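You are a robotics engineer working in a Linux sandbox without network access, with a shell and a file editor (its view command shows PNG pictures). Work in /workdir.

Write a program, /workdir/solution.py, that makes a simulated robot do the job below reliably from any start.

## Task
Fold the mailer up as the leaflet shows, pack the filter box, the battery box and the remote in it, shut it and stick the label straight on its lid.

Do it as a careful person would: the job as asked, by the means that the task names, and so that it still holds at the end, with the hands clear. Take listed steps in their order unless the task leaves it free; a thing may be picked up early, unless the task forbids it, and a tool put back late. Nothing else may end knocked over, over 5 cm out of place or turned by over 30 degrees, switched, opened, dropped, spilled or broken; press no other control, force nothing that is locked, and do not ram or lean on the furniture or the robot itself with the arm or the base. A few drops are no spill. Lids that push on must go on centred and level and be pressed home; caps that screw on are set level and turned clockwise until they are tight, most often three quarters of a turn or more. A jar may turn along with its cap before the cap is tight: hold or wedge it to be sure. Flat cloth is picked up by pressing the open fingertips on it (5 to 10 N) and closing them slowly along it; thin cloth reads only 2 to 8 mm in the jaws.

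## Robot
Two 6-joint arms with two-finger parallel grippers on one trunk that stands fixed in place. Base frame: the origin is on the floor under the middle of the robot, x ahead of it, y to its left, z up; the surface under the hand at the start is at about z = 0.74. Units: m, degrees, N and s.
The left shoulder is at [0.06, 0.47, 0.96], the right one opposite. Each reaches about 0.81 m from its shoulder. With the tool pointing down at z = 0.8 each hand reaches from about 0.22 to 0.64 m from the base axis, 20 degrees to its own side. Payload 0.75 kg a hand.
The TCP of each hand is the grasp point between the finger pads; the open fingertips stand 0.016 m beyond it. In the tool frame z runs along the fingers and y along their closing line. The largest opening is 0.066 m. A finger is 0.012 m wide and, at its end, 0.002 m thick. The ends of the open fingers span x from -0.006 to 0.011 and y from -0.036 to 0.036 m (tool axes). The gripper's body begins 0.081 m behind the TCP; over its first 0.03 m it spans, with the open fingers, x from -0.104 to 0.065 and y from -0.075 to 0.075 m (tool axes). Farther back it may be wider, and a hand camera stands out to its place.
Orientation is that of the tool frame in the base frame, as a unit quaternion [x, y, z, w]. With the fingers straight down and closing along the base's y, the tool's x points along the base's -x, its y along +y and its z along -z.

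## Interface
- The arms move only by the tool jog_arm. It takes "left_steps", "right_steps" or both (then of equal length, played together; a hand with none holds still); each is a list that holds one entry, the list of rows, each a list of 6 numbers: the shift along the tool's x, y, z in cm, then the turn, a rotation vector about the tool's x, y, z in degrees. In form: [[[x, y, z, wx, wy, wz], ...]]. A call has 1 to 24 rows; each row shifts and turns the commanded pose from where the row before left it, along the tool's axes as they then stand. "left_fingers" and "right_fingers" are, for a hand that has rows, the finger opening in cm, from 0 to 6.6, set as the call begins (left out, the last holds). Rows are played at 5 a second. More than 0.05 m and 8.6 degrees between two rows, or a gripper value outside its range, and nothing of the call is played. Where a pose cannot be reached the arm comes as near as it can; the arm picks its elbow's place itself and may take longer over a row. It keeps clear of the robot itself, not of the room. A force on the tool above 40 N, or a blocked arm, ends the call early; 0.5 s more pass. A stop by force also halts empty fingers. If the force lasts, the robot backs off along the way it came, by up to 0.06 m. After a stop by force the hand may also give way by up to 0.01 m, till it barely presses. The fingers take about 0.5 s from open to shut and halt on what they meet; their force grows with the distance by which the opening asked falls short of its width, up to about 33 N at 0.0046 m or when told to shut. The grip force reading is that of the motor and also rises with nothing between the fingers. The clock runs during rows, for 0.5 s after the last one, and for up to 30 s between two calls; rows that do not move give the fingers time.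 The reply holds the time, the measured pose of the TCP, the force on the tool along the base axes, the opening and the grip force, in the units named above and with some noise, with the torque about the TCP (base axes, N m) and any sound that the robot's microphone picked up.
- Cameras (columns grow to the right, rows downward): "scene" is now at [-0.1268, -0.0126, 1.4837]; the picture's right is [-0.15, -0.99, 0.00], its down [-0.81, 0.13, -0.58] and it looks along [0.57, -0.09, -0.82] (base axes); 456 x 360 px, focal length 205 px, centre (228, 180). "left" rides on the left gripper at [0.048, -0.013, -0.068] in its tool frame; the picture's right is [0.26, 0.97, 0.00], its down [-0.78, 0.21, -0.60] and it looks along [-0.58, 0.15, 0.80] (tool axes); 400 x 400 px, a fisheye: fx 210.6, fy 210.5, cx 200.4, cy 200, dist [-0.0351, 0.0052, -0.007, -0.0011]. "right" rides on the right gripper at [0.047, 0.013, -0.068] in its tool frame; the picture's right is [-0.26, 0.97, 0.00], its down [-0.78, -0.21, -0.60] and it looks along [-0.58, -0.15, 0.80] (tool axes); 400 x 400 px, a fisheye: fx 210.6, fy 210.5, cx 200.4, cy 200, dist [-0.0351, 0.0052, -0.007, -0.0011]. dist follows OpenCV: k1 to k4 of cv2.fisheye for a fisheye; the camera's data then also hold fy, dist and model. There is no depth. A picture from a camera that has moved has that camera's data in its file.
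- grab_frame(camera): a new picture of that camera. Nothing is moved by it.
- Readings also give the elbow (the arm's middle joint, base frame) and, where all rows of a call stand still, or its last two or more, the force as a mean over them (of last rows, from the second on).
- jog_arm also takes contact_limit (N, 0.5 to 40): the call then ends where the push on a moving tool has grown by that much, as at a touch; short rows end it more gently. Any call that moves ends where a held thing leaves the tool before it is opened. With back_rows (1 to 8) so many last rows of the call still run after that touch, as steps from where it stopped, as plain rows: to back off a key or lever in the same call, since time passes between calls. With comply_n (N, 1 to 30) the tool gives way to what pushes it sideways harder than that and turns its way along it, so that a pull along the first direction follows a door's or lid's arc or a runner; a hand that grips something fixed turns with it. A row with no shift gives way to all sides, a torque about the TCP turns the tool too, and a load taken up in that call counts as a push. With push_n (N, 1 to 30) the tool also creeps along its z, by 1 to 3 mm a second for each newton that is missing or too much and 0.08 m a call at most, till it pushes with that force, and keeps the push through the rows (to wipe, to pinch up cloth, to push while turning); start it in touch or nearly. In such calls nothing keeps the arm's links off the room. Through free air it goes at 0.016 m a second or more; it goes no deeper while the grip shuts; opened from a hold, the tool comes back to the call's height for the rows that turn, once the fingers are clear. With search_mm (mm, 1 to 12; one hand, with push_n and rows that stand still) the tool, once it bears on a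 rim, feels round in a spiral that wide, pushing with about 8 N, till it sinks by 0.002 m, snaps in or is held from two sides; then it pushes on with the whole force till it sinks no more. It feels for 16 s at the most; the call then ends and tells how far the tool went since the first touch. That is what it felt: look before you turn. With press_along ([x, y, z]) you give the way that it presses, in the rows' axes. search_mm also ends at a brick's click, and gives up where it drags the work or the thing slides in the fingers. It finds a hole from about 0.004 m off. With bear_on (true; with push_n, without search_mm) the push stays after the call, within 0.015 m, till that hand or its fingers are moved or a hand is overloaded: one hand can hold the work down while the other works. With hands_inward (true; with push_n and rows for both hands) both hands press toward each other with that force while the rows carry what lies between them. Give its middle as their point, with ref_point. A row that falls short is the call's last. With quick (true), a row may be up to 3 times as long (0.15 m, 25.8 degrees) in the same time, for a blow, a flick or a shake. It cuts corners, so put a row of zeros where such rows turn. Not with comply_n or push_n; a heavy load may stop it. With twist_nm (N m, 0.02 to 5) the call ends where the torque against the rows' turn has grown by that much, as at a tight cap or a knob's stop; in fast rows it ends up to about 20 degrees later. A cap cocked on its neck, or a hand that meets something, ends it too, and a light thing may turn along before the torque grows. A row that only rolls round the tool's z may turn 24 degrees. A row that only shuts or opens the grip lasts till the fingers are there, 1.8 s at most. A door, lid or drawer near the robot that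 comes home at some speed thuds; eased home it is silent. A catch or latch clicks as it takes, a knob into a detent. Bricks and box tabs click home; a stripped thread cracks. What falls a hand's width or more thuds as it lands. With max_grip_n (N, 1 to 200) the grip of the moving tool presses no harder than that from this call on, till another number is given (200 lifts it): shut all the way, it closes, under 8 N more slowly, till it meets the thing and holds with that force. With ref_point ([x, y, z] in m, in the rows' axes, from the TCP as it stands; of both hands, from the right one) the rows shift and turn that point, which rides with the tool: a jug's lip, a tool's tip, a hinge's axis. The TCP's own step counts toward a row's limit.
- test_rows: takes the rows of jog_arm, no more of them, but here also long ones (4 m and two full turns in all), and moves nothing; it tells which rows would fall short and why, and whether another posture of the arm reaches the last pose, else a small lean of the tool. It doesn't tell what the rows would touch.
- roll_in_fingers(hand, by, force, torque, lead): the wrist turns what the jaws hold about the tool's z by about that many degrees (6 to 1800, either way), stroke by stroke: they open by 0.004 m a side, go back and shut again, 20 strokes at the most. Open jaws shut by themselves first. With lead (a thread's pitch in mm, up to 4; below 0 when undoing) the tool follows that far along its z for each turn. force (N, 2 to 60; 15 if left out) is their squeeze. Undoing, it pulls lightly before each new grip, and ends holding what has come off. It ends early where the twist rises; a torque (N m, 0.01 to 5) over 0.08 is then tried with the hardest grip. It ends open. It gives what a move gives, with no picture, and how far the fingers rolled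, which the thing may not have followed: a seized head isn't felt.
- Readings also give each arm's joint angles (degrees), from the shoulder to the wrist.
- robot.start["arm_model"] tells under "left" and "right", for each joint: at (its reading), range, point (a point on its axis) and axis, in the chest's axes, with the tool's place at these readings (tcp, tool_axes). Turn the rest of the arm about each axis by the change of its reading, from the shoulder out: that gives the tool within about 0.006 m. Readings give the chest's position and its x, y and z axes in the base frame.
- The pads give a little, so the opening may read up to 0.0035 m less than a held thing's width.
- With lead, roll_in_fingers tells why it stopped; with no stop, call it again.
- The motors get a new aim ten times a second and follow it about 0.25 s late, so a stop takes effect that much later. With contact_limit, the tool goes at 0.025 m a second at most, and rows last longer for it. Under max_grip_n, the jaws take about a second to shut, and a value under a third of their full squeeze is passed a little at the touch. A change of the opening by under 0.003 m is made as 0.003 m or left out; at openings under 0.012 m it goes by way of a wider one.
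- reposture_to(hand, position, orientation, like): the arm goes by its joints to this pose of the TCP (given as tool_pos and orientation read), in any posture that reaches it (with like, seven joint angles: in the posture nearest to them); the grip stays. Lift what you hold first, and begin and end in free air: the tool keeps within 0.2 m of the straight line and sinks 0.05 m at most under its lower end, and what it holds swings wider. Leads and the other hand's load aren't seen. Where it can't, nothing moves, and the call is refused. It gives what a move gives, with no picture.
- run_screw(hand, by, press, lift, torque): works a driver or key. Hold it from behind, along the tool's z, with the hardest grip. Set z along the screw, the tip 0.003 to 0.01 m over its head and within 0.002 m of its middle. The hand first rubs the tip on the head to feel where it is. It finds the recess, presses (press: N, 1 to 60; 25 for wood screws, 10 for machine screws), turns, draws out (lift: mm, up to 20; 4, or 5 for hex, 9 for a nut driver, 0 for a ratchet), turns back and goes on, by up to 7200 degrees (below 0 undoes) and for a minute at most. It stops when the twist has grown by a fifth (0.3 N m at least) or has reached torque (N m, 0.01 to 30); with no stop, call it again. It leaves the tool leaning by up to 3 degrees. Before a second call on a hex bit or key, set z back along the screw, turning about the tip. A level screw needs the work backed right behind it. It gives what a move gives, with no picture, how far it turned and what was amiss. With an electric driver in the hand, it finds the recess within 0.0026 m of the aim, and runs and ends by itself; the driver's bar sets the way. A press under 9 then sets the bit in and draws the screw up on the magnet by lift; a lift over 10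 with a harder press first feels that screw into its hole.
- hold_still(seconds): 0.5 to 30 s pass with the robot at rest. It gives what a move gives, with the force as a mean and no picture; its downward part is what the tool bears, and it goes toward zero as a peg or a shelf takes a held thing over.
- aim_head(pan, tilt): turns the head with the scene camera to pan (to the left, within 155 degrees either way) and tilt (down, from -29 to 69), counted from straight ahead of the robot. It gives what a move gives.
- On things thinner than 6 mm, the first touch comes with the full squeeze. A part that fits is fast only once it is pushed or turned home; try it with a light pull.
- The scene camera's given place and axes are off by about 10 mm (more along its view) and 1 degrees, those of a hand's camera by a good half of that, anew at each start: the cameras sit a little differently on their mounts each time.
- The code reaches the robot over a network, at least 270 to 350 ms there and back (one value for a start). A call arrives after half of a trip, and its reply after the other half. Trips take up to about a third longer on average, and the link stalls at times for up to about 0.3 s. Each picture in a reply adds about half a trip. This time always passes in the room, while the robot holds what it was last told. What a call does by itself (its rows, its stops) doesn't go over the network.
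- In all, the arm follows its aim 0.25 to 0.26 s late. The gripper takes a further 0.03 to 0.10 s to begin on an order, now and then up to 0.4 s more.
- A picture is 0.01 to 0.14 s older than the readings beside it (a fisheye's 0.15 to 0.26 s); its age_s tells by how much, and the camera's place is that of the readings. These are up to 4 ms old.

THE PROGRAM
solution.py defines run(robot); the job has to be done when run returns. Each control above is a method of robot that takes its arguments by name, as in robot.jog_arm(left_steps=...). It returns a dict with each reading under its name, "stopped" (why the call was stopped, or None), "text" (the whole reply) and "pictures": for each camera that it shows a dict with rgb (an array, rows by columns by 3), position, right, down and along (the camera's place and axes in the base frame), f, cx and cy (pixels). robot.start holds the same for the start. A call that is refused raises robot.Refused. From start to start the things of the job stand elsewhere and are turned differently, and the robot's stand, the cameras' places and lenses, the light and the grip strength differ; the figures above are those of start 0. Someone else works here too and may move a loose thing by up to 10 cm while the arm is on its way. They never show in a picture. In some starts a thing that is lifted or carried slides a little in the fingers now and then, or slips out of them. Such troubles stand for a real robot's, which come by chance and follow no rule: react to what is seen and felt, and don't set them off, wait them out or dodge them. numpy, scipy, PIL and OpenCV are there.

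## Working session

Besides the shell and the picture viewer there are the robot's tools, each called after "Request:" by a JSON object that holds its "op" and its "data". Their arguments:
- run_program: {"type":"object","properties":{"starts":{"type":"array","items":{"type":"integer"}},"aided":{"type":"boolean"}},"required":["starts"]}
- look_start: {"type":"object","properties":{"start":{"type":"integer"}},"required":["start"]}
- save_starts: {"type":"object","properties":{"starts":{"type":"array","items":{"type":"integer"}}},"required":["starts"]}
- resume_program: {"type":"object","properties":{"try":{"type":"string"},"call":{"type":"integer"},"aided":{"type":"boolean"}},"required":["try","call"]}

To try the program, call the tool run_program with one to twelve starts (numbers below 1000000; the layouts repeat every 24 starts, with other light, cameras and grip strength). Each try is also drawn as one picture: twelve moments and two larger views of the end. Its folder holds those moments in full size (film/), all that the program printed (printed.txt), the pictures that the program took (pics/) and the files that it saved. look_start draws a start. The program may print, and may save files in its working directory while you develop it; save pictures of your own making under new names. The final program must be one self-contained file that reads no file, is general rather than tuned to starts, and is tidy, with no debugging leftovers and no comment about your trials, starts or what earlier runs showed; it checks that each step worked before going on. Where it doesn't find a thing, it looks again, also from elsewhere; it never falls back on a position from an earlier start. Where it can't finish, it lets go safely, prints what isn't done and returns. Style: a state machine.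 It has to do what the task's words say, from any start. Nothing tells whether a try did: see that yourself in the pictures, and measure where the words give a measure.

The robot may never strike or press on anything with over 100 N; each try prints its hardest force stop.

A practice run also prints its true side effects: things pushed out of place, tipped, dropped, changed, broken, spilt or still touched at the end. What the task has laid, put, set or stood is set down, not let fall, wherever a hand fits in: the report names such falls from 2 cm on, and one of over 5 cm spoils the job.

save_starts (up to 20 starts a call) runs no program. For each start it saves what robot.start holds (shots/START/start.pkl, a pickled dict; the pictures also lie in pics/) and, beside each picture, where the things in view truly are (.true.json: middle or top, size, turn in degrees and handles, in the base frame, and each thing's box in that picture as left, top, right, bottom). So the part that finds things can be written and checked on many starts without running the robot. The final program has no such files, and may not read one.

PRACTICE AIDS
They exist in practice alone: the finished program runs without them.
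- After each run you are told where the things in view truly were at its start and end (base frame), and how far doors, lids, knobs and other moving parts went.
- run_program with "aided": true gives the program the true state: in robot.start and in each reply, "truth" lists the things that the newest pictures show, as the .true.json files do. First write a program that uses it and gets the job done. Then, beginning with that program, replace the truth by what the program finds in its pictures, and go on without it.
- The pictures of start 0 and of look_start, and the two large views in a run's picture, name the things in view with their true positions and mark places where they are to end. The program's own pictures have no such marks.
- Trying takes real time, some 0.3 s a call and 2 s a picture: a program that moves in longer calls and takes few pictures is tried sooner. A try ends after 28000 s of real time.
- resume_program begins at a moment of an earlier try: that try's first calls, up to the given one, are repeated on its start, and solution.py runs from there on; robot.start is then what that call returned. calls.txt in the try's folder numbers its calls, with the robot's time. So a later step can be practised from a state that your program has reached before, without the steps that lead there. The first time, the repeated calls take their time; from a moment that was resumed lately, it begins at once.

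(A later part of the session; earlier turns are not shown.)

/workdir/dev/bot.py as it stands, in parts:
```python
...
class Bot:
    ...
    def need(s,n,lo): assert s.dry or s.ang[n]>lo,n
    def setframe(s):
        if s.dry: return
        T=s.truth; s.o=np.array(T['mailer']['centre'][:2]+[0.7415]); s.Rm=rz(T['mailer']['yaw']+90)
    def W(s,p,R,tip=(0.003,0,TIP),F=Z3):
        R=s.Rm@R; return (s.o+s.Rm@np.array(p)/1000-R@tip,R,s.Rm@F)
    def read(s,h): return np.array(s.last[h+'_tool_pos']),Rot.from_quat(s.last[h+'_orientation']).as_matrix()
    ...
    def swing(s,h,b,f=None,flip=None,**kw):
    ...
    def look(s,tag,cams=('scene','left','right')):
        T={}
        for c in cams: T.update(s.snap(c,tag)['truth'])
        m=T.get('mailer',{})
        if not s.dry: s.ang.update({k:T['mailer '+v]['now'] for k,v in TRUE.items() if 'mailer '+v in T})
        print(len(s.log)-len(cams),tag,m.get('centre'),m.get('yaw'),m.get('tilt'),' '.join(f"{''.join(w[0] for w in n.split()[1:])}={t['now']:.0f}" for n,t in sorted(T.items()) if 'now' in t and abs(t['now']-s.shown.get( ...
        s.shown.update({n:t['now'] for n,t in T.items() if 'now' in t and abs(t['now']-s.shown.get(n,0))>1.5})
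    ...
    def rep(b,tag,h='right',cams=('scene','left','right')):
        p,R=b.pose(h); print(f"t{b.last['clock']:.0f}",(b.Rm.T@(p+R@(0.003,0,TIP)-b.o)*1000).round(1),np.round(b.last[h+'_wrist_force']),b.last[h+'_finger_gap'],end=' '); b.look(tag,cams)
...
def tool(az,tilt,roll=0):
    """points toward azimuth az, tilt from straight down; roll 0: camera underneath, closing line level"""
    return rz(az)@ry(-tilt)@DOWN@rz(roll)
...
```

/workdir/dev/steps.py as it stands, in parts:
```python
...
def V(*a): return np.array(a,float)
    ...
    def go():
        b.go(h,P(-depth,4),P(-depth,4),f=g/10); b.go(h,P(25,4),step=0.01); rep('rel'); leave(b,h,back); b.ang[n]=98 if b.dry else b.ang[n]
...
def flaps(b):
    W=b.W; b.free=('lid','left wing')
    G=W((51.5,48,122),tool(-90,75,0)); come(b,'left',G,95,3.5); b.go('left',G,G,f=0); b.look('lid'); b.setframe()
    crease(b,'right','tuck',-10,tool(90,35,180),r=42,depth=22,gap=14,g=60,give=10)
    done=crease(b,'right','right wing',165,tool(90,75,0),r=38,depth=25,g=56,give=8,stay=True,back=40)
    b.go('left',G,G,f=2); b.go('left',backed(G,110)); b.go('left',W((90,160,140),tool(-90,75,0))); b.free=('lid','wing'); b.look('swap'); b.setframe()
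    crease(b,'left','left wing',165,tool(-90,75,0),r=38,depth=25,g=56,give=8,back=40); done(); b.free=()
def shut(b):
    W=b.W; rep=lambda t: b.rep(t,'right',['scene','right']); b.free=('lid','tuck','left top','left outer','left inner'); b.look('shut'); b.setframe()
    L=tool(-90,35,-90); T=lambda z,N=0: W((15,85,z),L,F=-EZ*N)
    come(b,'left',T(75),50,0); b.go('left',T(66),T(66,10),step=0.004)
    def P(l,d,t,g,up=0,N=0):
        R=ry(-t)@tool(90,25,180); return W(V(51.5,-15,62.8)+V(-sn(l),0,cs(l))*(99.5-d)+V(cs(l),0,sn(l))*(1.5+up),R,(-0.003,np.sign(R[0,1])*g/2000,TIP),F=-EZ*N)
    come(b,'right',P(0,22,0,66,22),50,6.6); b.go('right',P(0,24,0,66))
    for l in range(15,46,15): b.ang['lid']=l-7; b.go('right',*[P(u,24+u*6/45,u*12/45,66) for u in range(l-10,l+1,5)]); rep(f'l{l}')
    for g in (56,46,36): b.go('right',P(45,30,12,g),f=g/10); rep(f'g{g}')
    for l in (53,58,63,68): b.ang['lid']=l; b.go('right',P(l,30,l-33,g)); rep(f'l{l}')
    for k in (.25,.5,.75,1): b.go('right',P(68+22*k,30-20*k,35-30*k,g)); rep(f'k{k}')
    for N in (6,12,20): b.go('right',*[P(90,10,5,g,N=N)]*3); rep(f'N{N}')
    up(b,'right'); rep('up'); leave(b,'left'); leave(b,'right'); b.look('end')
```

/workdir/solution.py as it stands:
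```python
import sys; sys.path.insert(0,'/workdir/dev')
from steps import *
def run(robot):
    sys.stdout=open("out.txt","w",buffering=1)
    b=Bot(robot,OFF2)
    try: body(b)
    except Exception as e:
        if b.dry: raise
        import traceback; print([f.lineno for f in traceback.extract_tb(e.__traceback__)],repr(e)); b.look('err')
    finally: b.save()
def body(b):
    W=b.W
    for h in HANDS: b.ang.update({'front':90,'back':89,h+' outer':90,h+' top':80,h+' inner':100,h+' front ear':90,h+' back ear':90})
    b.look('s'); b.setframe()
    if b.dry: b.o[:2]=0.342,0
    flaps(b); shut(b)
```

```bash
cd /workdir; dev/o
```

```text
1 s [0.342, -0.001, 0.741] -93.0 0 lfe=90 liw=99 low=90 lwt=80 riw=98 row=90 rwt=82
4 lid [0.336, 0.0, 0.742] -93.0 0 bw=90 lbe=90
t743 [ 34.7 -11.6 170.2] [6. 1. 8.] 0.06 7 s90 [0.335, -0.001, 0.741] -96.0 0 fw=90 l=5 tf=80
t746 [ 43.5  -8.1 141.6] [-12. -10.   4.] 0.0606 8 in [0.337, -0.001, 0.742] -94.0 0 l=2 rbe=90 tf=122
t748 [ 42.1 -10.1 141.2] [13. 12. -0.] 0.0244 9 pinch [0.341, -0.004, 0.743] -91.0 1 l=4 tf=136
t756 [ 44.3 -10.2 185.2] [-1. -2. -9.] 0.06 10 rel [0.34, -0.002, 0.742] -92.0 0 l=1 tf=80
t779 [ 33.3 -83.5 110.3] [-8. -9.  6.] 0.0557 11 s90 [0.333, 0.001, 0.742] -97.0 0 rlw=86
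t782 [ 43.9 -53.  109.3] [-10. -10.   6.] 0.056 12 in [0.336, -0.001, 0.742] -94.0 0 rlw=130
t784 [ 47.6 -52.3 111.7] [-3. -3. -2.] 0.0055 13 pinch [0.334, -0.002, 0.743] -95.0 1 rlw=172
14 swap [0.334, 0.001, 0.746] -96.0 1 rfe=90
t806 [ 36.2  85.3 112.9] [-8.  8.  7.] 0.0557 17 s90 [0.325, -0.001, 0.749] -91.0 2 llw=85
t809 [ 46.3  54.1 112.1] [-10.   8.   6.] 0.056 18 in [0.332, 0.001, 0.749] -94.0 1 llw=128
t811 [ 51.6  54.  112. ] [-9.  6.  7.] 0.0058 19 pinch [0.332, 0.0, 0.748] -93.0 1 llw=172 l=-0
t820 [ 46.1 103.2 112.2] [ 11.  -6. -11.] 0.0554 20 rel [0.334, 0.002, 0.749] -95.0 1 llw=101
t828 [ 44.8 -99.8 112.1] [  9.   6. -10.] 0.056 21 rel [0.341, 0.006, 0.741] -93.0 0 rlw=104
22 shut [0.341, 0.006, 0.741] -93.0 0 
t864 [  3.4  -9.7 134.5] [14. 14. -2.] 0.0661 25 l15 [0.338, 0.006, 0.742] -95.0 0 liw=93 lwt=86 l=10
t867 [-12.2  -8.5 125.5] [14. 15. -1.] 0.0661 27 l30 [0.321, 0.011, 0.741] -106.0 0 
t869 [-22.1  -6.7 115.2] [9. 6. 9.] 0.0661 29 l45 [0.321, 0.011, 0.741] -106.0 0 l=19
t872 [-15.   -9.6 116.5] [ 2. -5. 10.] 0.058 31 g56 [0.312, 0.013, 0.741] -106.0 0 liw=88 lwt=91 l=8 tf=95
t874 [-10.1  -8.  118.3] [ -6. -17.   7.] 0.0534 33 g46 [0.307, 0.014, 0.743] -106.0 1 l=1 tf=103
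t876 [ -9.1  -7.6 118.4] [-1. -6. 10.] 0.0531 35 g36 [0.307, 0.014, 0.743] -106.0 1 
t879 [-11.1  -8.5 108.4] [8. 5. 8.] 0.0496 37 l53 [0.309, 0.014, 0.743] -104.0 1 l=9 tf=110
   turned off by 4
t882 [-11.3  -8.5 105.5] [ 7.  1. 14.] 0.0496 39 l58 [0.311, 0.014, 0.742] -103.0 0 l=11
   turned off by 8
t884 [-10.   -8.7 103.4] [ 9. -1. 16.] 0.0493 41 l63 [0.312, 0.013, 0.742] -102.0 0 l=13 tf=112
   turned off by 12
t887 [ -9.3  -9.1 100.8] [ 8. -4. 18.] 0.0493 43 l68 [0.314, 0.012, 0.742] -100.0 0 lfe=91 l=14
   turned off by 10
t890 [-15.2  -8.1  99.7] [13.  6. 12.] 0.0473 45 k0.25 [0.306, 0.015, 0.741] -99.0 0 liw=85 lwt=94 l=13 rlw=100 tf=114
   turned off by 5
t892 [-25.3  -2.8  99.5] [  0. -16.  18.] 0.0467 47 k0.5 [0.294, 0.021, 0.741] -100.0 0 l=10
t894 [-27.4  -2.7  99.8] [  2. -15.  18.] 0.0467 49 k0.75 [0.291, 0.022, 0.741] -101.0 0 lfe=89 l=7
t897 [-25.7  -2.9 101.6] [  2. -20.  23.] 0.0473 51 k1 [0.29, 0.023, 0.741] -102.0 0 l=2
t900 [-26.   -2.5 101.1] [  8. -12.  28.] 0.0473 53 N6 [0.289, 0.023, 0.741] -102.0 0 
t902 [-26.2  -2.4 100.3] [11. -4. 33.] 0.0476 55 N12 [0.289, 0.023, 0.741] -102.0 0 
t905 [-26.9  -2.3 100. ] [12. -1. 36.] 0.0478 57 N20 [0.289, 0.023, 0.741] -102.0 0 
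   ! ['stops so far: 1, the hardest at 40 N', 'stopped in row 14 (right hand): the force on the tool passed its limit at 40 N (the readings are from after the stop); the commanded pose is now the measured one']
[6, 16, 126, 52, 106, 74] Exception('stopped')
59 err [0.262, 0.001, 0.758] -102.0 9 rlw=96
542 912.1 s grab_frame
```

```bash
cd /workdir
python - <<'EOF'
s=open('dev/steps.py').read()
s=s.replace("T(66,10)","T(65,22)").replace("R=ry(-t)@tool(90,25,180); return W(V(51.5,-15,62.8)","R=ry(-t)@tool(90,28,0); return W(V(51.5,15,62.8)").replace("24+u*6/45","16+u*14/45").replace("P(0,22,0,66,22),50,6.6); b.go('right',P(0,24,0,66))","P(0,16,0,66,15),50,6.6); b.go('right',P(0,16,0,66))").replace("rep(f'l{l}')\n    for g","rep(f'l{l}'); b.need('lid',l-15)\n    for g")
open('dev/steps.py','w').write(s)
EOF
awk '$2>828 && $2<842' runs/046_start2/calls.txt
dev/mq 043 <<'EOF'
for h in HANDS: b.ang.update({'front':90,'back':89,h+' outer':90,h+' top':80,h+' inner':100,h+' front ear':90,h+' back ear':90,h+' wing':101,'tuck':80})
b.look('s'); b.setframe()
if b.dry: b.o[:2]=0.342,0
shut(b)
EOF
```

```text
472 828.2 s grab_frame
473 830.3 s jog_arm
474 832.4 s jog_arm
475 832.6 s grab_frame
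476 833.1 s grab_frame
477 833.5 s grab_frame
478 839.3 s jog_arm
479 841.6 s jog_arm
[117, 48] {'l:left wing': (7, 'f-')}
[16, 117] {'l:left back ear': (4, 'f+')}
[120, 48] {'l:left back ear': (6, 'f-')}
[16, 123] {'r:front': (6, 'f+')}
[16, 124] {'r:front': (2, 'f+')}
[16, 124] {'r:front': (6, 'f+')}
[126, 46] {'l:left back ear': (5, 'f-'), 'l:left wing': (2, 'f+')}
dry ok
```

Request:
{"op": "resume_program", "data": {"try": "046_start2", "call": 477, "aided": true}}

```text
start 2: the program ran to its end; ended at 895 s after 55 calls; force stops 1, the hardest at 41 N; side effects: spares mailer lid is still touched; spares mailer flap is still touched; spares mailer left roll is still touched; picture: runs/047_start2/film.png
truly, at the start (base frame, m): mailer middle [0.347, 0.01, 0.741], turned -69.0 degrees; filter box middle [0.444, 0.343, 0.756], turned 108.0 degrees; mailer inside top [0.351, 0.011, 0.743], turned -69.0 degrees; battery box middle [0.368, 0.319, 0.756], turned 115.0 degrees; remote middle [0.518, 0.367, 0.756], turned 102.0 degrees; label middle [0.389, -0.322, 0.815], turned -76.0 degrees; order board middle [0.449, 0.345, 0.744], turned 108.0 degrees; mailer left lid wing middle [0.465, 0.162, 0.741], turned to 0.0 degrees (shut 90.0, open 0.0); mailer left back ear middle [0.385, 0.139, 0.741], turned to 0.0 degrees (shut 90.0, open 0.0); mailer front wall middle [0.27, -0.02, 0.741], turned to 0.0 degrees (shut 90.0, open 0.0); mailer left inner wall middle [0.28, 0.186, 0.741], turned to -0.0 degrees (shut 90.0, open 0.0); mailer left front ear middle [0.233, 0.081, 0.741], turned to -0.0 degrees (shut 90.0, open 0.0); mailer left wall top middle [0.292, 0.154, 0.741], turned to -0.0 degrees (shut 90.0, open 0.0); mailer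 right front ear middle [0.309, -0.12, 0.741], turned to -0.0 degrees (shut 90.0, open 0.0); mailer left outer wall middle [0.304, 0.122, 0.741], turned to -0.0 degrees (shut 90.0, open 0.0); mailer right outer wall middle [0.39, -0.102, 0.741], turned to -0.0 degrees (shut 90.0, open 0.0)
truly, at the end (base frame, m): mailer middle [0.333, 0.007, 0.741], turned -95.0 degrees; filter box middle [0.444, 0.343, 0.756], turned 108.0 degrees; mailer inside top [0.337, 0.007, 0.743], turned -95.0 degrees; battery box middle [0.368, 0.319, 0.756], turned 115.0 degrees; remote middle [0.518, 0.367, 0.756], turned 102.0 degrees; label middle [0.389, -0.322, 0.815], turned -76.0 degrees; mailer tuck flap middle [0.321, 0.008, 0.876], turned to 107.9 degrees (shut 90.0, open 0.0); mailer left wall top middle [0.339, 0.091, 0.804], turned to 94.2 degrees (shut 90.0, open 0.0); mailer left lid wing middle [0.347, 0.078, 0.84], turned to 101.2 degrees (shut 90.0, open 0.0); mailer lid middle [0.362, 0.004, 0.85], turned to 23.4 degrees (shut 90.0, open 0.0); mailer left outer wall middle [0.34, 0.095, 0.773], turned to 90.3 degrees (shut 90.0, open 0.0); mailer left inner wall middle [0.339, 0.088, 0.773], turned to 85.2 degrees (shut 90.0, open 0.0); mailer left front ear middle [0.31, 0.094, 0.772], turned to 90.1 degrees (shut 90.0, open 0.0); mailer right lid wing middle [0.336, -0.065, 0.84], turned to 103.3 degrees (shut 90.0, open 0.0); mailer front wall middle [0.281, 0.011, 0.773], turned to 89.7 degrees (shut 90.0, open 0.0); mailer back wall middle [0.383, 0.003, 0.773], turned to 91.2 degrees (shut 90.0, open 0.0)
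truly, parts that move: mailer left lid wing turns from 90 (shut) to 0 (open) degrees: 0 at the start, 0 to 172 on the way, 101.2 at the end; mailer left back ear turns from 90 (shut) to 0 (open) degrees: 0 at the start, 0 to 89.5 on the way, 89.5 at the end; mailer front wall turns from 90 (shut) to 0 (open) degrees: 0 at the start, 0 to 89.7 on the way, 89.7 at the end; mailer left inner wall turns from 90 (shut) to 0 (open) degrees: -0 at the start, -0 to 99.1 on the way, 85.2 at the end; mailer left front ear turns from 90 (shut) to 0 (open) degrees: -0 at the start, -0 to 90.1 on the way, 90.1 at the end; mailer left wall top turns from 90 (shut) to 0 (open) degrees: -0 at the start, -0 to 95.1 on the way, 94.2 at the end; mailer right front ear turns from 90 (shut) to 0 (open) degrees: -0 at the start, -0 to 89.5 on the way, 89.5 at the end; mailer left outer wall turns from 90 (shut) to 0 (open) degrees: -0 at the start, -0 to 90.4 on the way, 90.3 at the end
```

```bash
cd /workdir; dev/o
```

```text
1 s [0.341, 0.006, 0.741] -93.0 0 lfe=90 liw=99 llw=101 low=90 lwt=80 riw=97 rlw=104 row=90 rwt=82
4 shut [0.341, 0.006, 0.741] -93.0 0 
t864 [  4.3   9.4 137.2] [14. 15. -2.] 0.0661 7 l15 [0.341, 0.006, 0.741] -93.0 0 bw=91 fw=90 liw=84 lwt=95 l=12 tf=80
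t866 [-11.8   9.1 127.6] [12. 14.  0.] 0.0661 9 l30 [0.34, 0.006, 0.741] -93.0 0 l=25
t869 [-16.6  10.  115.8] [ 7.  0. 16.] 0.0661 11 l45 [0.34, 0.006, 0.741] -93.0 0 l=32 tf=82
t871 [ -9.6  10.  119. ] [ 2. -8.  9.] 0.0623 13 g56 [0.34, 0.006, 0.741] -93.0 0 l=26 tf=90
t874 [  0.7  10.1 123. ] [ -0. -14.  10.] 0.0574 15 g46 [0.339, 0.006, 0.741] -93.0 0 l=18 tf=99
t876 [  2.8   9.9 123.6] [ 2. -9. 12.] 0.0568 17 g36 [0.339, 0.006, 0.741] -93.0 0 
t879 [  0.2  10.7 117. ] [12.  4. 20.] 0.0548 19 l53 [0.339, 0.006, 0.741] -94.0 0 l=21 tf=106
t881 [ -4.   10.8 112.7] [ 9. -2. 19.] 0.0545 21 l58 [0.338, 0.007, 0.741] -94.0 0 l=26
t884 [ -6.7  11.1 108.7] [ 5. -7. 19.] 0.0539 23 l63 [0.338, 0.007, 0.741] -94.0 0 l=29 tf=107
t886 [-10.8  11.4 103.1] [ 2. -6. 22.] 0.0534 25 l68 [0.337, 0.007, 0.741] -95.0 0 l=34
t889 [-14.4  11.6 104.2] [ 6. -5.  6.] 0.0571 27 k0.25 [0.337, 0.007, 0.741] -95.0 0 rfe=90 tf=102
   ! ['stops so far: 1, the hardest at 41 N', 'stopped in row 5 (right hand): the force on the tool passed its limit at 41 N (the readings are from after the stop); the commanded pose is now the measured one']
[6, 16, 124, 106, 74] Exception('stopped')
29 err [0.333, 0.007, 0.741] -95.0 0 l=24 tf=108
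532 894.4 s grab_frame
```

```bash
cd /workdir
python - <<'EOF'
s=open('dev/steps.py').read()
s=s.replace("P(0,16,0,66,15),50,6.6); b.go('right',P(0,16,0,66))","P(0,0,0,36,8),50,3.6); b.go('right',P(0,14,0,36,6),P(0,14,0,36),step=0.005); g=36; rep('l0')")
s=s.replace("P(u,16+u*14/45,u*12/45,66)","P(u,14+u*16/45,u*12/45,36)").replace("    for g in (56,46,36): b.go('right',P(45,30,12,g),f=g/10); rep(f'g{g}')\n","").replace("P(l,30,l-33,g)); rep(f'l{l}')","P(l,30,l-33,g)); rep(f'l{l}'); b.need('lid',l-15)")
open('dev/steps.py','w').write(s)
EOF
python dev/dry.py 2 043 | tail -1
```

```text
dry ok
```

Request:
{"op": "resume_program", "data": {"try": "046_start2", "call": 477, "aided": true}}

```text
start 2: the program ran to its end; ended at 918 s after 71 calls; force stops 0; side effects: none; picture: runs/048_start2/film.png
truly, at the start (base frame, m): mailer middle [0.347, 0.01, 0.741], turned -69.0 degrees; filter box middle [0.444, 0.343, 0.756], turned 108.0 degrees; mailer inside top [0.351, 0.011, 0.743], turned -69.0 degrees; battery box middle [0.368, 0.319, 0.756], turned 115.0 degrees; remote middle [0.518, 0.367, 0.756], turned 102.0 degrees; label middle [0.389, -0.322, 0.815], turned -76.0 degrees; order board middle [0.449, 0.345, 0.744], turned 108.0 degrees; mailer left lid wing middle [0.465, 0.162, 0.741], turned to 0.0 degrees (shut 90.0, open 0.0); mailer left back ear middle [0.385, 0.139, 0.741], turned to 0.0 degrees (shut 90.0, open 0.0); mailer front wall middle [0.27, -0.02, 0.741], turned to 0.0 degrees (shut 90.0, open 0.0); mailer left inner wall middle [0.28, 0.186, 0.741], turned to -0.0 degrees (shut 90.0, open 0.0); mailer left front ear middle [0.233, 0.081, 0.741], turned to -0.0 degrees (shut 90.0, open 0.0); mailer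 left wall top middle [0.292, 0.154, 0.741], turned to -0.0 degrees (shut 90.0, open 0.0); mailer right front ear middle [0.309, -0.12, 0.741], turned to -0.0 degrees (shut 90.0, open 0.0); mailer left outer wall middle [0.304, 0.122, 0.741], turned to -0.0 degrees (shut 90.0, open 0.0); mailer right outer wall middle [0.39, -0.102, 0.741], turned to -0.0 degrees (shut 90.0, open 0.0)
truly, at the end (base frame, m): filter box middle [0.444, 0.343, 0.756], turned 108.0 degrees; battery box middle [0.368, 0.319, 0.756], turned 115.0 degrees; remote middle [0.518, 0.367, 0.756], turned 102.0 degrees; label middle [0.389, -0.322, 0.815], turned -76.0 degrees; mailer left wall top middle [0.345, 0.093, 0.804], turned to 95.0 degrees (shut 90.0, open 0.0); mailer right wall top middle [0.336, -0.077, 0.805], turned to 81.8 degrees (shut 90.0, open 0.0); mailer left outer wall middle [0.345, 0.096, 0.773], turned to 89.6 degrees (shut 90.0, open 0.0); mailer left lid wing middle [0.345, 0.08, 0.781], turned to 101.2 degrees (shut 90.0, open 0.0); mailer right outer wall middle [0.336, -0.081, 0.773], turned to 89.6 degrees (shut 90.0, open 0.0); label feeder middle [0.436, -0.311, 0.777], turned -76.0 degrees; mailer right inner wall middle [0.337, -0.073, 0.775], turned to 97.4 degrees (shut 90.0, open 0.0); mailer lid middle [0.341, 0.008, 0.803], turned to 90.3 degrees (shut 90.0, open 0.0); order board middle [0.449, 0.345, 0.744], turned 108.0 degrees; mailer tuck flap middle [0.292, 0.01, 0.774], turned to 89.3 degrees (shut 90.0, open 0.0); mailer front wall middle [0.289, 0.01, 0.773], turned to 89.2 degrees (shut 90.0, open 0.0)
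truly, parts that move: mailer left lid wing turns from 90 (shut) to 0 (open) degrees: 0 at the start, 0 to 101.3 on the way, 101.2 at the end; mailer left back ear turns from 90 (shut) to 0 (open) degrees: 0 at the start, 0 to 0 on the way, 0 at the end; mailer front wall turns from 90 (shut) to 0 (open) degrees: 0 at the start, 0 to 89.7 on the way, 89.2 at the end; mailer left inner wall turns from 90 (shut) to 0 (open) degrees: -0 at the start, -0 to 99 on the way, 84.4 at the end; mailer left front ear turns from 90 (shut) to 0 (open) degrees: -0 at the start, -0 to 89.6 on the way, 89.6 at the end; mailer left wall top turns from 90 (shut) to 0 (open) degrees: -0 at the start, -0 to 95.1 on the way, 95 at the end; mailer right front ear turns from 90 (shut) to 0 (open) degrees: -0 at the start, -0 to 89.5 on the way, 89.5 at the end; mailer left outer wall turns from 90 (shut) to 0 (open) degrees: -0 at the start, -0 to 89.6 on the way, 89.6 at the end
```

```bash
cd /workdir; dev/o
```

```text
1 s [0.341, 0.006, 0.741] -93.0 0 lfe=90 liw=99 llw=101 low=90 lwt=80 riw=97 rlw=104 row=90 rwt=82
4 shut [0.341, 0.006, 0.741] -93.0 0 
t863 [ 36.6  11.1 151.3] [14. 13.  2.] 0.036 7 l0 [0.341, 0.006, 0.741] -93.0 0 bw=90 fw=90 liw=84 lwt=95 l=6 tf=115
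t865 [ 17.8  11.1 143.3] [12. 16.  1.] 0.0365 9 l15 [0.341, 0.006, 0.741] -93.0 0 l=12
t868 [  0.2  11.  131.6] [12. 13.  1.] 0.0362 11 l30 [0.341, 0.006, 0.741] -93.0 0 l=28 tf=112
t871 [-12.5  12.1 113.2] [ 2.  2. 10.] 0.0345 13 l45 [0.341, 0.006, 0.741] -93.0 0 l=44 tf=115
t874 [-19.1  12.2 101.5] [2. 3. 8.] 0.0345 15 l53 [0.341, 0.006, 0.741] -93.0 0 l=53
t876 [-23.3  12.3  93.6] [0. 0. 8.] 0.0342 17 l58 [0.341, 0.006, 0.741] -93.0 0 l=60
t878 [-25.7  12.2  87. ] [-0.  3.  7.] 0.0345 19 l63 [0.341, 0.006, 0.741] -93.0 0 l=65 rfe=90
t881 [-28.1  12.1  78.9] [1. 4. 5.] 0.0342 21 l68 [0.341, 0.006, 0.741] -93.0 0 l=71
t883 [-32.7  10.7  77.3] [-2. -3. -5.] 0.0342 23 k0.25 [0.341, 0.006, 0.741] -93.0 0 l=73 tf=103
t886 [-39.8   9.2  71. ] [ -4. -13.   5.] 0.0371 25 k0.5 [0.341, 0.006, 0.741] -93.0 0 l=81 tf=97
t889 [-46.3   9.7  67.4] [ -6. -14.   3.] 0.0371 27 k0.75 [0.341, 0.006, 0.741] -93.0 0 l=86 tf=94
t891 [-53.1   9.7  62. ] [ -8. -13.   4.] 0.0371 29 k1 [0.341, 0.006, 0.741] -93.0 0 l=91 tf=88
t894 [-53.1   9.8  61.7] [5. 6. 8.] 0.0371 31 N6 [0.341, 0.006, 0.741] -93.0 0 
t897 [-53.3   9.7  61.7] [ 2. -0. 10.] 0.0374 33 N12 [0.341, 0.006, 0.741] -93.0 0 
t900 [-53.3   9.6  61.5] [ 5.  4. 16.] 0.0377 35 N20 [0.341, 0.006, 0.741] -93.0 0 
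t904 [-56.4   8.2 149.8] [-1. -2. -8.] 0.0368 37 up [0.341, 0.006, 0.741] -93.0 0 
39 end [0.341, 0.008, 0.742] -93.0 0 
548 917.9 s grab_frame
```

```bash
cd /workdir
dev/mq 048 <<'EOF'
b.look('s'); T=b.truth['label']; b.o=np.array(T['centre']); b.Rm=rz(T['yaw']+90)
for p,R in (((-40,0,60),tool(0,0,180)),((-75,0,15),tool(0,45,90)),((-55,0,0),tool(0,55,90)),((-70,-40,10),tool(30,60,0))):
    b.swing('right',W((-70,0,100),R),f=4); b.go('right',W(p,R)); b.look('l',['right']); b.go('right',W((-70,0,100),R))
EOF
```

```text
[6, 15] {'r-sing': (-5, '')}
[6, 15] {'r-plate': (5, 'rail')}
[6, 15] {'r-plate': (6, 'rail')}
dry ok   turned off by 14
   turned off by 11
   turned off by 5
```

Request:
{"op": "resume_program", "data": {"try": "048_start2", "call": 548, "aided": true}}

```text
start 2: the program ran to its end; ended at 993 s after 29 calls; force stops 0; side effects: none; picture: runs/049_start2/film.png
truly, at the start (base frame, m): mailer middle [0.347, 0.01, 0.741], turned -69.0 degrees; filter box middle [0.444, 0.343, 0.756], turned 108.0 degrees; mailer inside top [0.351, 0.011, 0.743], turned -69.0 degrees; battery box middle [0.368, 0.319, 0.756], turned 115.0 degrees; remote middle [0.518, 0.367, 0.756], turned 102.0 degrees; label middle [0.389, -0.322, 0.815], turned -76.0 degrees; order board middle [0.449, 0.345, 0.744], turned 108.0 degrees; mailer left lid wing middle [0.465, 0.162, 0.741], turned to 0.0 degrees (shut 90.0, open 0.0); mailer left back ear middle [0.385, 0.139, 0.741], turned to 0.0 degrees (shut 90.0, open 0.0); mailer front wall middle [0.27, -0.02, 0.741], turned to 0.0 degrees (shut 90.0, open 0.0); mailer left inner wall middle [0.28, 0.186, 0.741], turned to -0.0 degrees (shut 90.0, open 0.0); mailer left front ear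 middle [0.233, 0.081, 0.741], turned to -0.0 degrees (shut 90.0, open 0.0); mailer left wall top middle [0.292, 0.154, 0.741], turned to -0.0 degrees (shut 90.0, open 0.0); mailer right front ear middle [0.309, -0.12, 0.741], turned to -0.0 degrees (shut 90.0, open 0.0); mailer left outer wall middle [0.304, 0.122, 0.741], turned to -0.0 degrees (shut 90.0, open 0.0); mailer right outer wall middle [0.39, -0.102, 0.741], turned to -0.0 degrees (shut 90.0, open 0.0)
truly, at the end (base frame, m): filter box middle [0.444, 0.343, 0.756], turned 108.0 degrees; battery box middle [0.368, 0.319, 0.756], turned 115.0 degrees; remote middle [0.518, 0.367, 0.756], turned 102.0 degrees; label middle [0.389, -0.322, 0.815], turned -76.0 degrees; mailer left wall top middle [0.345, 0.093, 0.804], turned to 95.0 degrees (shut 90.0, open 0.0); mailer left outer wall middle [0.345, 0.096, 0.773], turned to 89.6 degrees (shut 90.0, open 0.0); label feeder middle [0.436, -0.311, 0.777], turned -76.0 degrees; mailer left inner wall middle [0.345, 0.089, 0.773], turned to 84.4 degrees (shut 90.0, open 0.0); mailer left lid wing middle [0.345, 0.08, 0.781], turned to 101.2 degrees (shut 90.0, open 0.0); mailer lid middle [0.341, 0.008, 0.803], turned to 90.3 degrees (shut 90.0, open 0.0); order board middle [0.449, 0.345, 0.744], turned 108.0 degrees; mailer tuck flap middle [0.292, 0.01, 0.774], turned to 89.3 degrees (shut 90.0, open 0.0); mailer front wall middle [0.289, 0.01, 0.773], turned to 89.2 degrees (shut 90.0, open 0.0); mailer right wall top middle [0.336, -0.077, 0.805], turned to 81.8 degrees (shut 90.0, open 0.0); mailer right outer wall middle [0.336, -0.081, 0.773], turned to 89.6 degrees (shut 90.0, open 0.0); mailer right inner wall middle [0.337, -0.073, 0.775], turned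 to 97.4 degrees (shut 90.0, open 0.0)
truly, parts that move: mailer left lid wing turns from 90 (shut) to 0 (open) degrees: 0 at the start, 0 to 101.3 on the way, 101.2 at the end; mailer left back ear turns from 90 (shut) to 0 (open) degrees: 0 at the start, 0 to 0 on the way, 0 at the end; mailer front wall turns from 90 (shut) to 0 (open) degrees: 0 at the start, 0 to 89.7 on the way, 89.2 at the end; mailer left inner wall turns from 90 (shut) to 0 (open) degrees: -0 at the start, -0 to 99 on the way, 84.4 at the end; mailer left front ear turns from 90 (shut) to 0 (open) degrees: -0 at the start, -0 to 89.6 on the way, 89.5 at the end; mailer left wall top turns from 90 (shut) to 0 (open) degrees: -0 at the start, -0 to 95.1 on the way, 95 at the end; mailer right front ear turns from 90 (shut) to 0 (open) degrees: -0 at the start, -0 to 89.5 on the way, 89.5 at the end; mailer left outer wall turns from 90 (shut) to 0 (open) degrees: -0 at the start, -0 to 89.6 on the way, 89.6 at the end
```

```bash
cd /workdir && dev/o "4,5,6,7" 2 1.6
```

```text
1 s [0.341, 0.008, 0.742] -93.0 0 fw=89 llw=101 low=90 lwt=95 l=90 rfe=90 riw=97 rlw=103 row=90 rwt=82 tf=89
4 l None None None bw=91
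   turned off by 14
5 l None None None 
   turned off by 11
6 l None None None 
   turned off by 5
7 l None None None 
577 993.3 s jog_arm
```

View /workdir/viz/a.png

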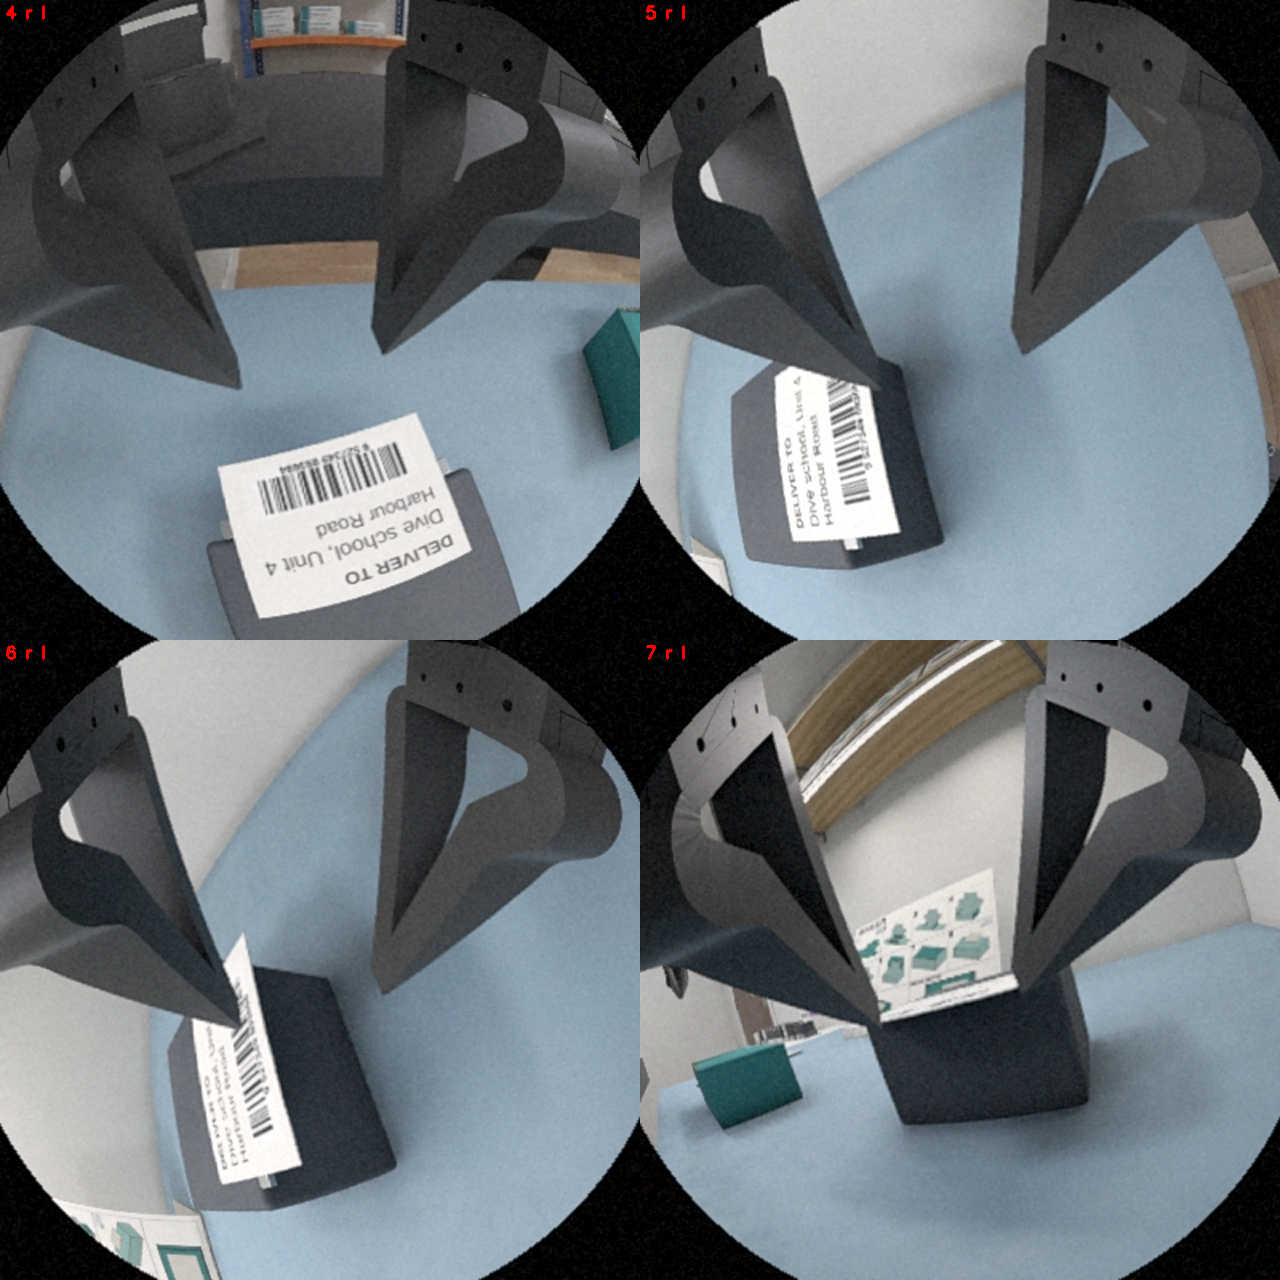

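```bash
cd /workdir && dev/mq 048 <<'EOF'
b.look('s'); o0,R0=np.array([.341,.008,.7415]),rz(-3); T=b.truth['label']; b.o=np.array(T['centre']); b.Rm=rz(T['yaw']+90); h='right'; b.free=('',)
def rep(t): b.rep(t,h,[h]); print('     ',{k:v for k,v in b.truth['label'].items() if k not in('name','box')})
R=tool(0,45,-90)
b.swing(h,W((-50,0,60),R),f=3); b.go(h,W((-48,0,6),R),W((-22,0,0),R),step=0.01); rep('at')
b.go(h,*[W((-22,0,0),R)]*4,f=0); rep('shut')
for p in ((-21,0,5),(-19,0,12),(-14,0,22),(-8,0,35),(0,0,50),(0,0,80)): b.go(h,W(p,R),step=0.003); rep(str(p))
b.o,b.Rm=o0,R0; b.go(h,W((-20,-20,160),R)); rep('over')
b.swing('left',W((0,130,130),tool(-90,60,0)),f=6.6); b.look('side',['left'])
for t in (20,70): b.go(h,W((-20,-20,160),tool(0,t,-90))); rep(str(t)); b.look('side',['left'])
EOF
```

```text
[6, 18] {'r-feeder': (5, 'f-')}
dry ok
```

Request:
{"op": "resume_program", "data": {"try": "048_start2", "call": 548, "aided": true}}

```text
start 2: the program crashed; ended at 921 s after 3 calls; force stops 0; side effects: none; picture: runs/050_start2/film.png
truly, at the start (base frame, m): mailer middle [0.347, 0.01, 0.741], turned -69.0 degrees; filter box middle [0.444, 0.343, 0.756], turned 108.0 degrees; mailer inside top [0.351, 0.011, 0.743], turned -69.0 degrees; battery box middle [0.368, 0.319, 0.756], turned 115.0 degrees; remote middle [0.518, 0.367, 0.756], turned 102.0 degrees; label middle [0.389, -0.322, 0.815], turned -76.0 degrees; order board middle [0.449, 0.345, 0.744], turned 108.0 degrees; mailer left lid wing middle [0.465, 0.162, 0.741], turned to 0.0 degrees (shut 90.0, open 0.0); mailer left back ear middle [0.385, 0.139, 0.741], turned to 0.0 degrees (shut 90.0, open 0.0); mailer front wall middle [0.27, -0.02, 0.741], turned to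 0.0 degrees (shut 90.0, open 0.0); mailer left inner wall middle [0.28, 0.186, 0.741], turned to -0.0 degrees (shut 90.0, open 0.0); mailer left front ear middle [0.233, 0.081, 0.741], turned to -0.0 degrees (shut 90.0, open 0.0); mailer left wall top middle [0.292, 0.154, 0.741], turned to -0.0 degrees (shut 90.0, open 0.0); mailer right front ear middle [0.309, -0.12, 0.741], turned to -0.0 degrees (shut 90.0, open 0.0); mailer left outer wall middle [0.304, 0.122, 0.741], turned to -0.0 degrees (shut 90.0, open 0.0); mailer right outer wall middle [0.39, -0.102, 0.741], turned to -0.0 degrees (shut 90.0, open 0.0)
truly, at the end (base frame, m): filter box middle [0.444, 0.343, 0.756], turned 108.0 degrees; battery box middle [0.368, 0.319, 0.756], turned 115.0 degrees; remote middle [0.518, 0.367, 0.756], turned 102.0 degrees; label middle [0.389, -0.322, 0.815], turned -76.0 degrees; mailer left wall top middle [0.345, 0.093, 0.804], turned to 95.0 degrees (shut 90.0, open 0.0); mailer right wall top middle [0.336, -0.077, 0.805], turned to 81.8 degrees (shut 90.0, open 0.0); mailer left outer wall middle [0.345, 0.096, 0.773], turned to 89.6 degrees (shut 90.0, open 0.0); mailer left lid wing middle [0.345, 0.08, 0.781], turned to 101.2 degrees (shut 90.0, open 0.0); mailer right outer wall middle [0.336, -0.081, 0.773], turned to 89.6 degrees (shut 90.0, open 0.0); label feeder middle [0.436, -0.311, 0.777], turned -76.0 degrees; mailer right inner wall middle [0.337, -0.073, 0.775], turned to 97.4 degrees (shut 90.0, open 0.0); mailer lid middle [0.341, 0.008, 0.803], turned to 90.3 degrees (shut 90.0, open 0.0); order board middle [0.449, 0.345, 0.744], turned 108.0 degrees; mailer tuck flap middle [0.292, 0.01, 0.774], turned to 89.3 degrees (shut 90.0, open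 0.0); mailer front wall middle [0.289, 0.01, 0.773], turned to 89.2 degrees (shut 90.0, open 0.0)
truly, parts that move: mailer left lid wing turns from 90 (shut) to 0 (open) degrees: 0 at the start, 0 to 101.2 on the way, 101.2 at the end; mailer left back ear turns from 90 (shut) to 0 (open) degrees: 0 at the start, 0 to 0 on the way, 0 at the end; mailer front wall turns from 90 (shut) to 0 (open) degrees: 0 at the start, 0 to 89.2 on the way, 89.2 at the end; mailer left inner wall turns from 90 (shut) to 0 (open) degrees: -0 at the start, -0 to -0 on the way, -0 at the end; mailer left front ear turns from 90 (shut) to 0 (open) degrees: -0 at the start, -0 to -0 on the way, -0 at the end; mailer left wall top turns from 90 (shut) to 0 (open) degrees: -0 at the start, -0 to 95 on the way, 95 at the end; mailer right front ear turns from 90 (shut) to 0 (open) degrees: -0 at the start, -0 to -0 on the way, -0 at the end; mailer left outer wall turns from 90 (shut) to 0 (open) degrees: -0 at the start, -0 to 89.6 on the way, 89.6 at the end
Traceback (most recent call last):
  File "solution.py", line 5, in run
    b=Bot(robot,OFF2)
  File "/workdir/dev/bot.py", line 25, in __init__
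    s.dry=False; s.ang={}; s.snap('scene'); s.setframe(); s.dry=type(robot).__name__=='Fake'
                                            ~~~~~~~~~~^^
  File "/workdir/dev/bot.py", line 34, in setframe
    T=s.truth; s.o=np.array(T['mailer']['centre'][:2]+[0.7415]); s.Rm=rz(T['mailer']['yaw']+90)
                            ~^^^^^^^^^^
KeyError: 'mailer'
```

```bash
cd /workdir; dev/o "4,5,7,9,11,13,15,17" 4 1
```

```text
551 920.4 s grab_frameTraceback (most recent call last):
  File "/workdir/dev/show.py", line 5, in <module>
    L=pickle.load(open(d+'/log.pkl','rb'))
                  ~~~~^^^^^^^^^^^^^^^^^^^
FileNotFoundError: [Errno 2] No such file or directory: '/workdir/runs/050_start2/log.pkl'
```

View /workdir/viz/a.png

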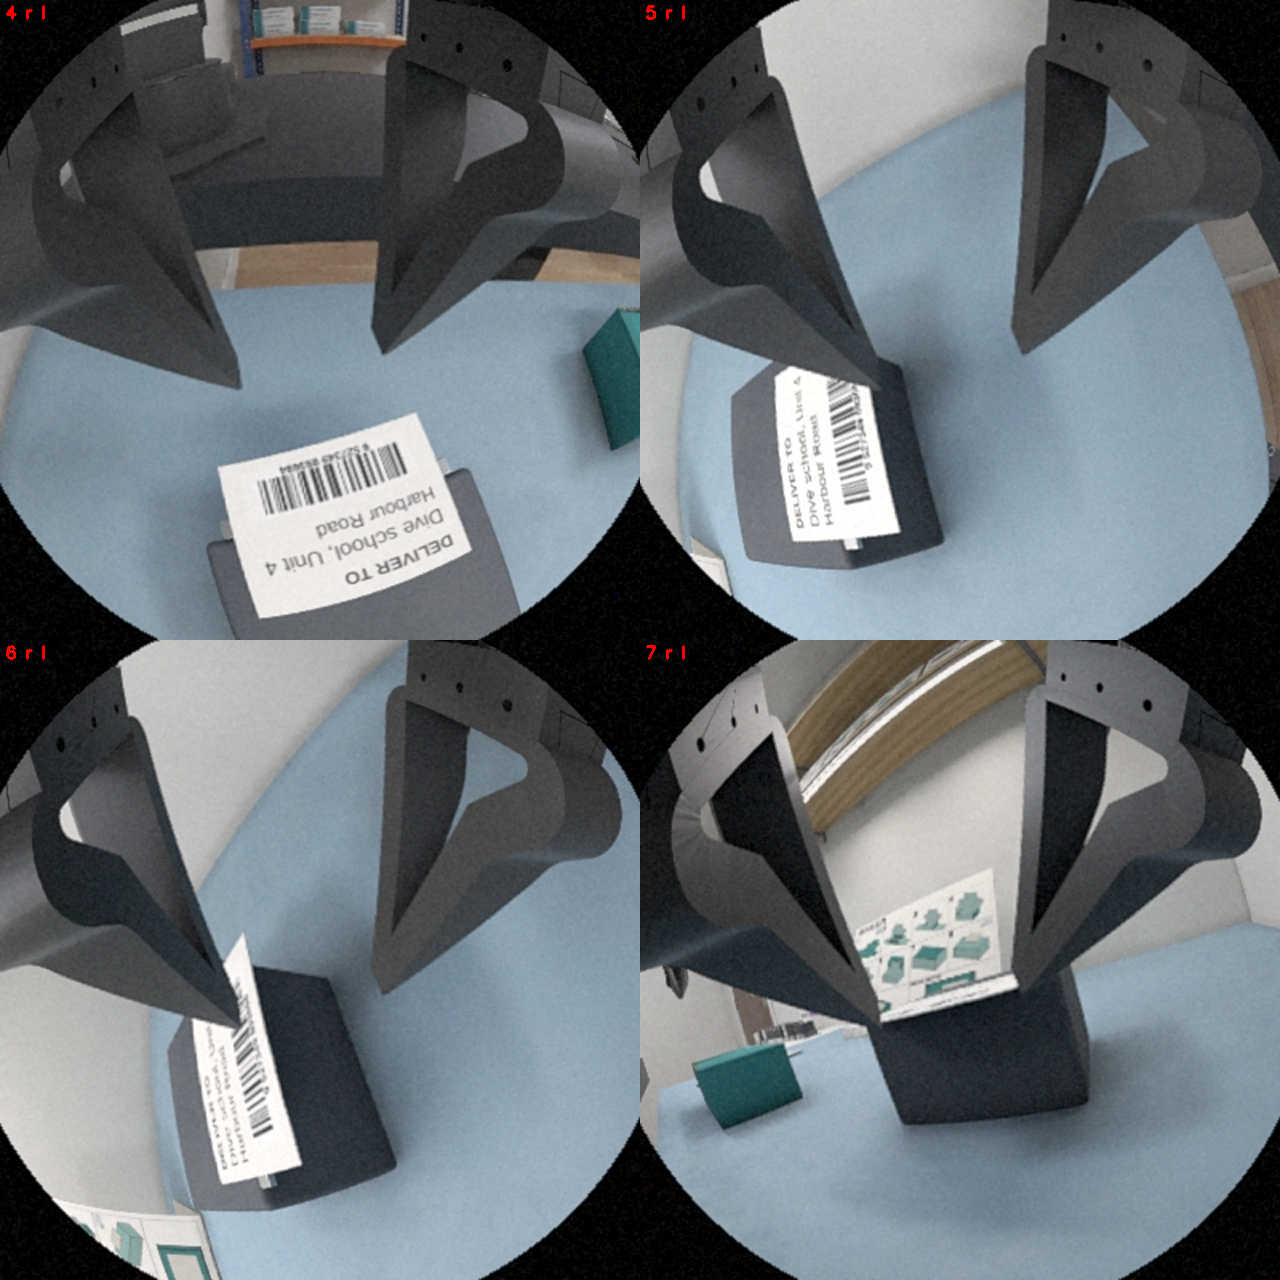

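```bash
cd /workdir && sed -i "s/        T=s.truth; s.o=np.array/        T={'mailer':{'centre':[.341,.008],'yaw':-93},**s.truth}; s.o=np.array/" dev/bot.py
```

```text
(no output)
```

Request:
{"op": "resume_program", "data": {"try": "048_start2", "call": 548, "aided": true}}

```text
start 2: the program ran to its end; ended at 967 s after 35 calls; force stops 0; side effects: none; picture: runs/051_start2/film.png
truly, at the start (base frame, m): mailer middle [0.347, 0.01, 0.741], turned -69.0 degrees; filter box middle [0.444, 0.343, 0.756], turned 108.0 degrees; mailer inside top [0.351, 0.011, 0.743], turned -69.0 degrees; battery box middle [0.368, 0.319, 0.756], turned 115.0 degrees; remote middle [0.518, 0.367, 0.756], turned 102.0 degrees; label middle [0.389, -0.322, 0.815], turned -76.0 degrees; order board middle [0.449, 0.345, 0.744], turned 108.0 degrees; mailer left lid wing middle [0.465, 0.162, 0.741], turned to 0.0 degrees (shut 90.0, open 0.0); mailer left back ear middle [0.385, 0.139, 0.741], turned to 0.0 degrees (shut 90.0, open 0.0); mailer front wall middle [0.27, -0.02, 0.741], turned to 0.0 degrees (shut 90.0, open 0.0); mailer left inner wall middle [0.28, 0.186, 0.741], turned to -0.0 degrees (shut 90.0, open 0.0); mailer left front ear middle [0.233, 0.081, 0.741], turned to -0.0 degrees (shut 90.0, open 0.0); mailer left wall top middle [0.292, 0.154, 0.741], turned to -0.0 degrees (shut 90.0, open 0.0); mailer right front ear middle [0.309, -0.12, 0.741], turned to -0.0 degrees (shut 90.0, open 0.0); mailer left outer wall middle [0.304, 0.122, 0.741], turned to -0.0 degrees (shut 90.0, open 0.0); mailer right outer wall middle [0.39, -0.102, 0.741], turned to -0.0 degrees (shut 90.0, open 0.0)
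truly, at the end (base frame, m): filter box middle [0.444, 0.343, 0.756], turned 108.0 degrees; battery box middle [0.368, 0.319, 0.756], turned 115.0 degrees; label middle [0.312, 0.003, 0.815], turned 180.0 degrees; mailer left wall top middle [0.323, 0.188, 0.804], turned to 95.0 degrees (shut 90.0, open 0.0); mailer lid middle [0.327, 0.103, 0.806], turned to 86.6 degrees (shut 90.0, open 0.0); mailer right wall top middle [0.331, 0.018, 0.805], turned to 82.0 degrees (shut 90.0, open 0.0); mailer left lid wing middle [0.323, 0.176, 0.784], turned to 101.0 degrees (shut 90.0, open 0.0); mailer left inner wall middle [0.323, 0.184, 0.773], turned to 84.4 degrees (shut 90.0, open 0.0); mailer left outer wall middle [0.323, 0.192, 0.773], turned to 89.6 degrees (shut 90.0, open 0.0); mailer back wall middle [0.378, 0.106, 0.773], turned to 91.1 degrees (shut 90.0, open 0.0); label feeder middle [0.312, -0.045, 0.777], turned 180.0 degrees; mailer tuck flap middle [0.278, 0.101, 0.78], turned to 92.9 degrees (shut 90.0, open 0.0); mailer front wall middle [0.275, 0.101, 0.773], turned to 89.2 degrees (shut 90.0, open 0.0); order board middle [0.449, 0.345, 0.744], turned 108.0 degrees
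truly, parts that move: mailer left lid wing turns from 90 (shut) to 0 (open) degrees: 0 at the start, 0 to 101.2 on the way, 101 at the end; mailer left back ear turns from 90 (shut) to 0 (open) degrees: 0 at the start, 0 to 0 on the way, 0 at the end; mailer front wall turns from 90 (shut) to 0 (open) degrees: 0 at the start, 0 to 89.2 on the way, 89.2 at the end; mailer left inner wall turns from 90 (shut) to 0 (open) degrees: -0 at the start, -0 to 84.4 on the way, 84.4 at the end; mailer left front ear turns from 90 (shut) to 0 (open) degrees: -0 at the start, -0 to -0 on the way, -0 at the end; mailer left wall top turns from 90 (shut) to 0 (open) degrees: -0 at the start, -0 to 95 on the way, 95 at the end; mailer right front ear turns from 90 (shut) to 0 (open) degrees: -0 at the start, -0 to -0 on the way, -0 at the end; mailer left outer wall turns from 90 (shut) to 0 (open) degrees: -0 at the start, -0 to 89.6 on the way, 89.6 at the end
```

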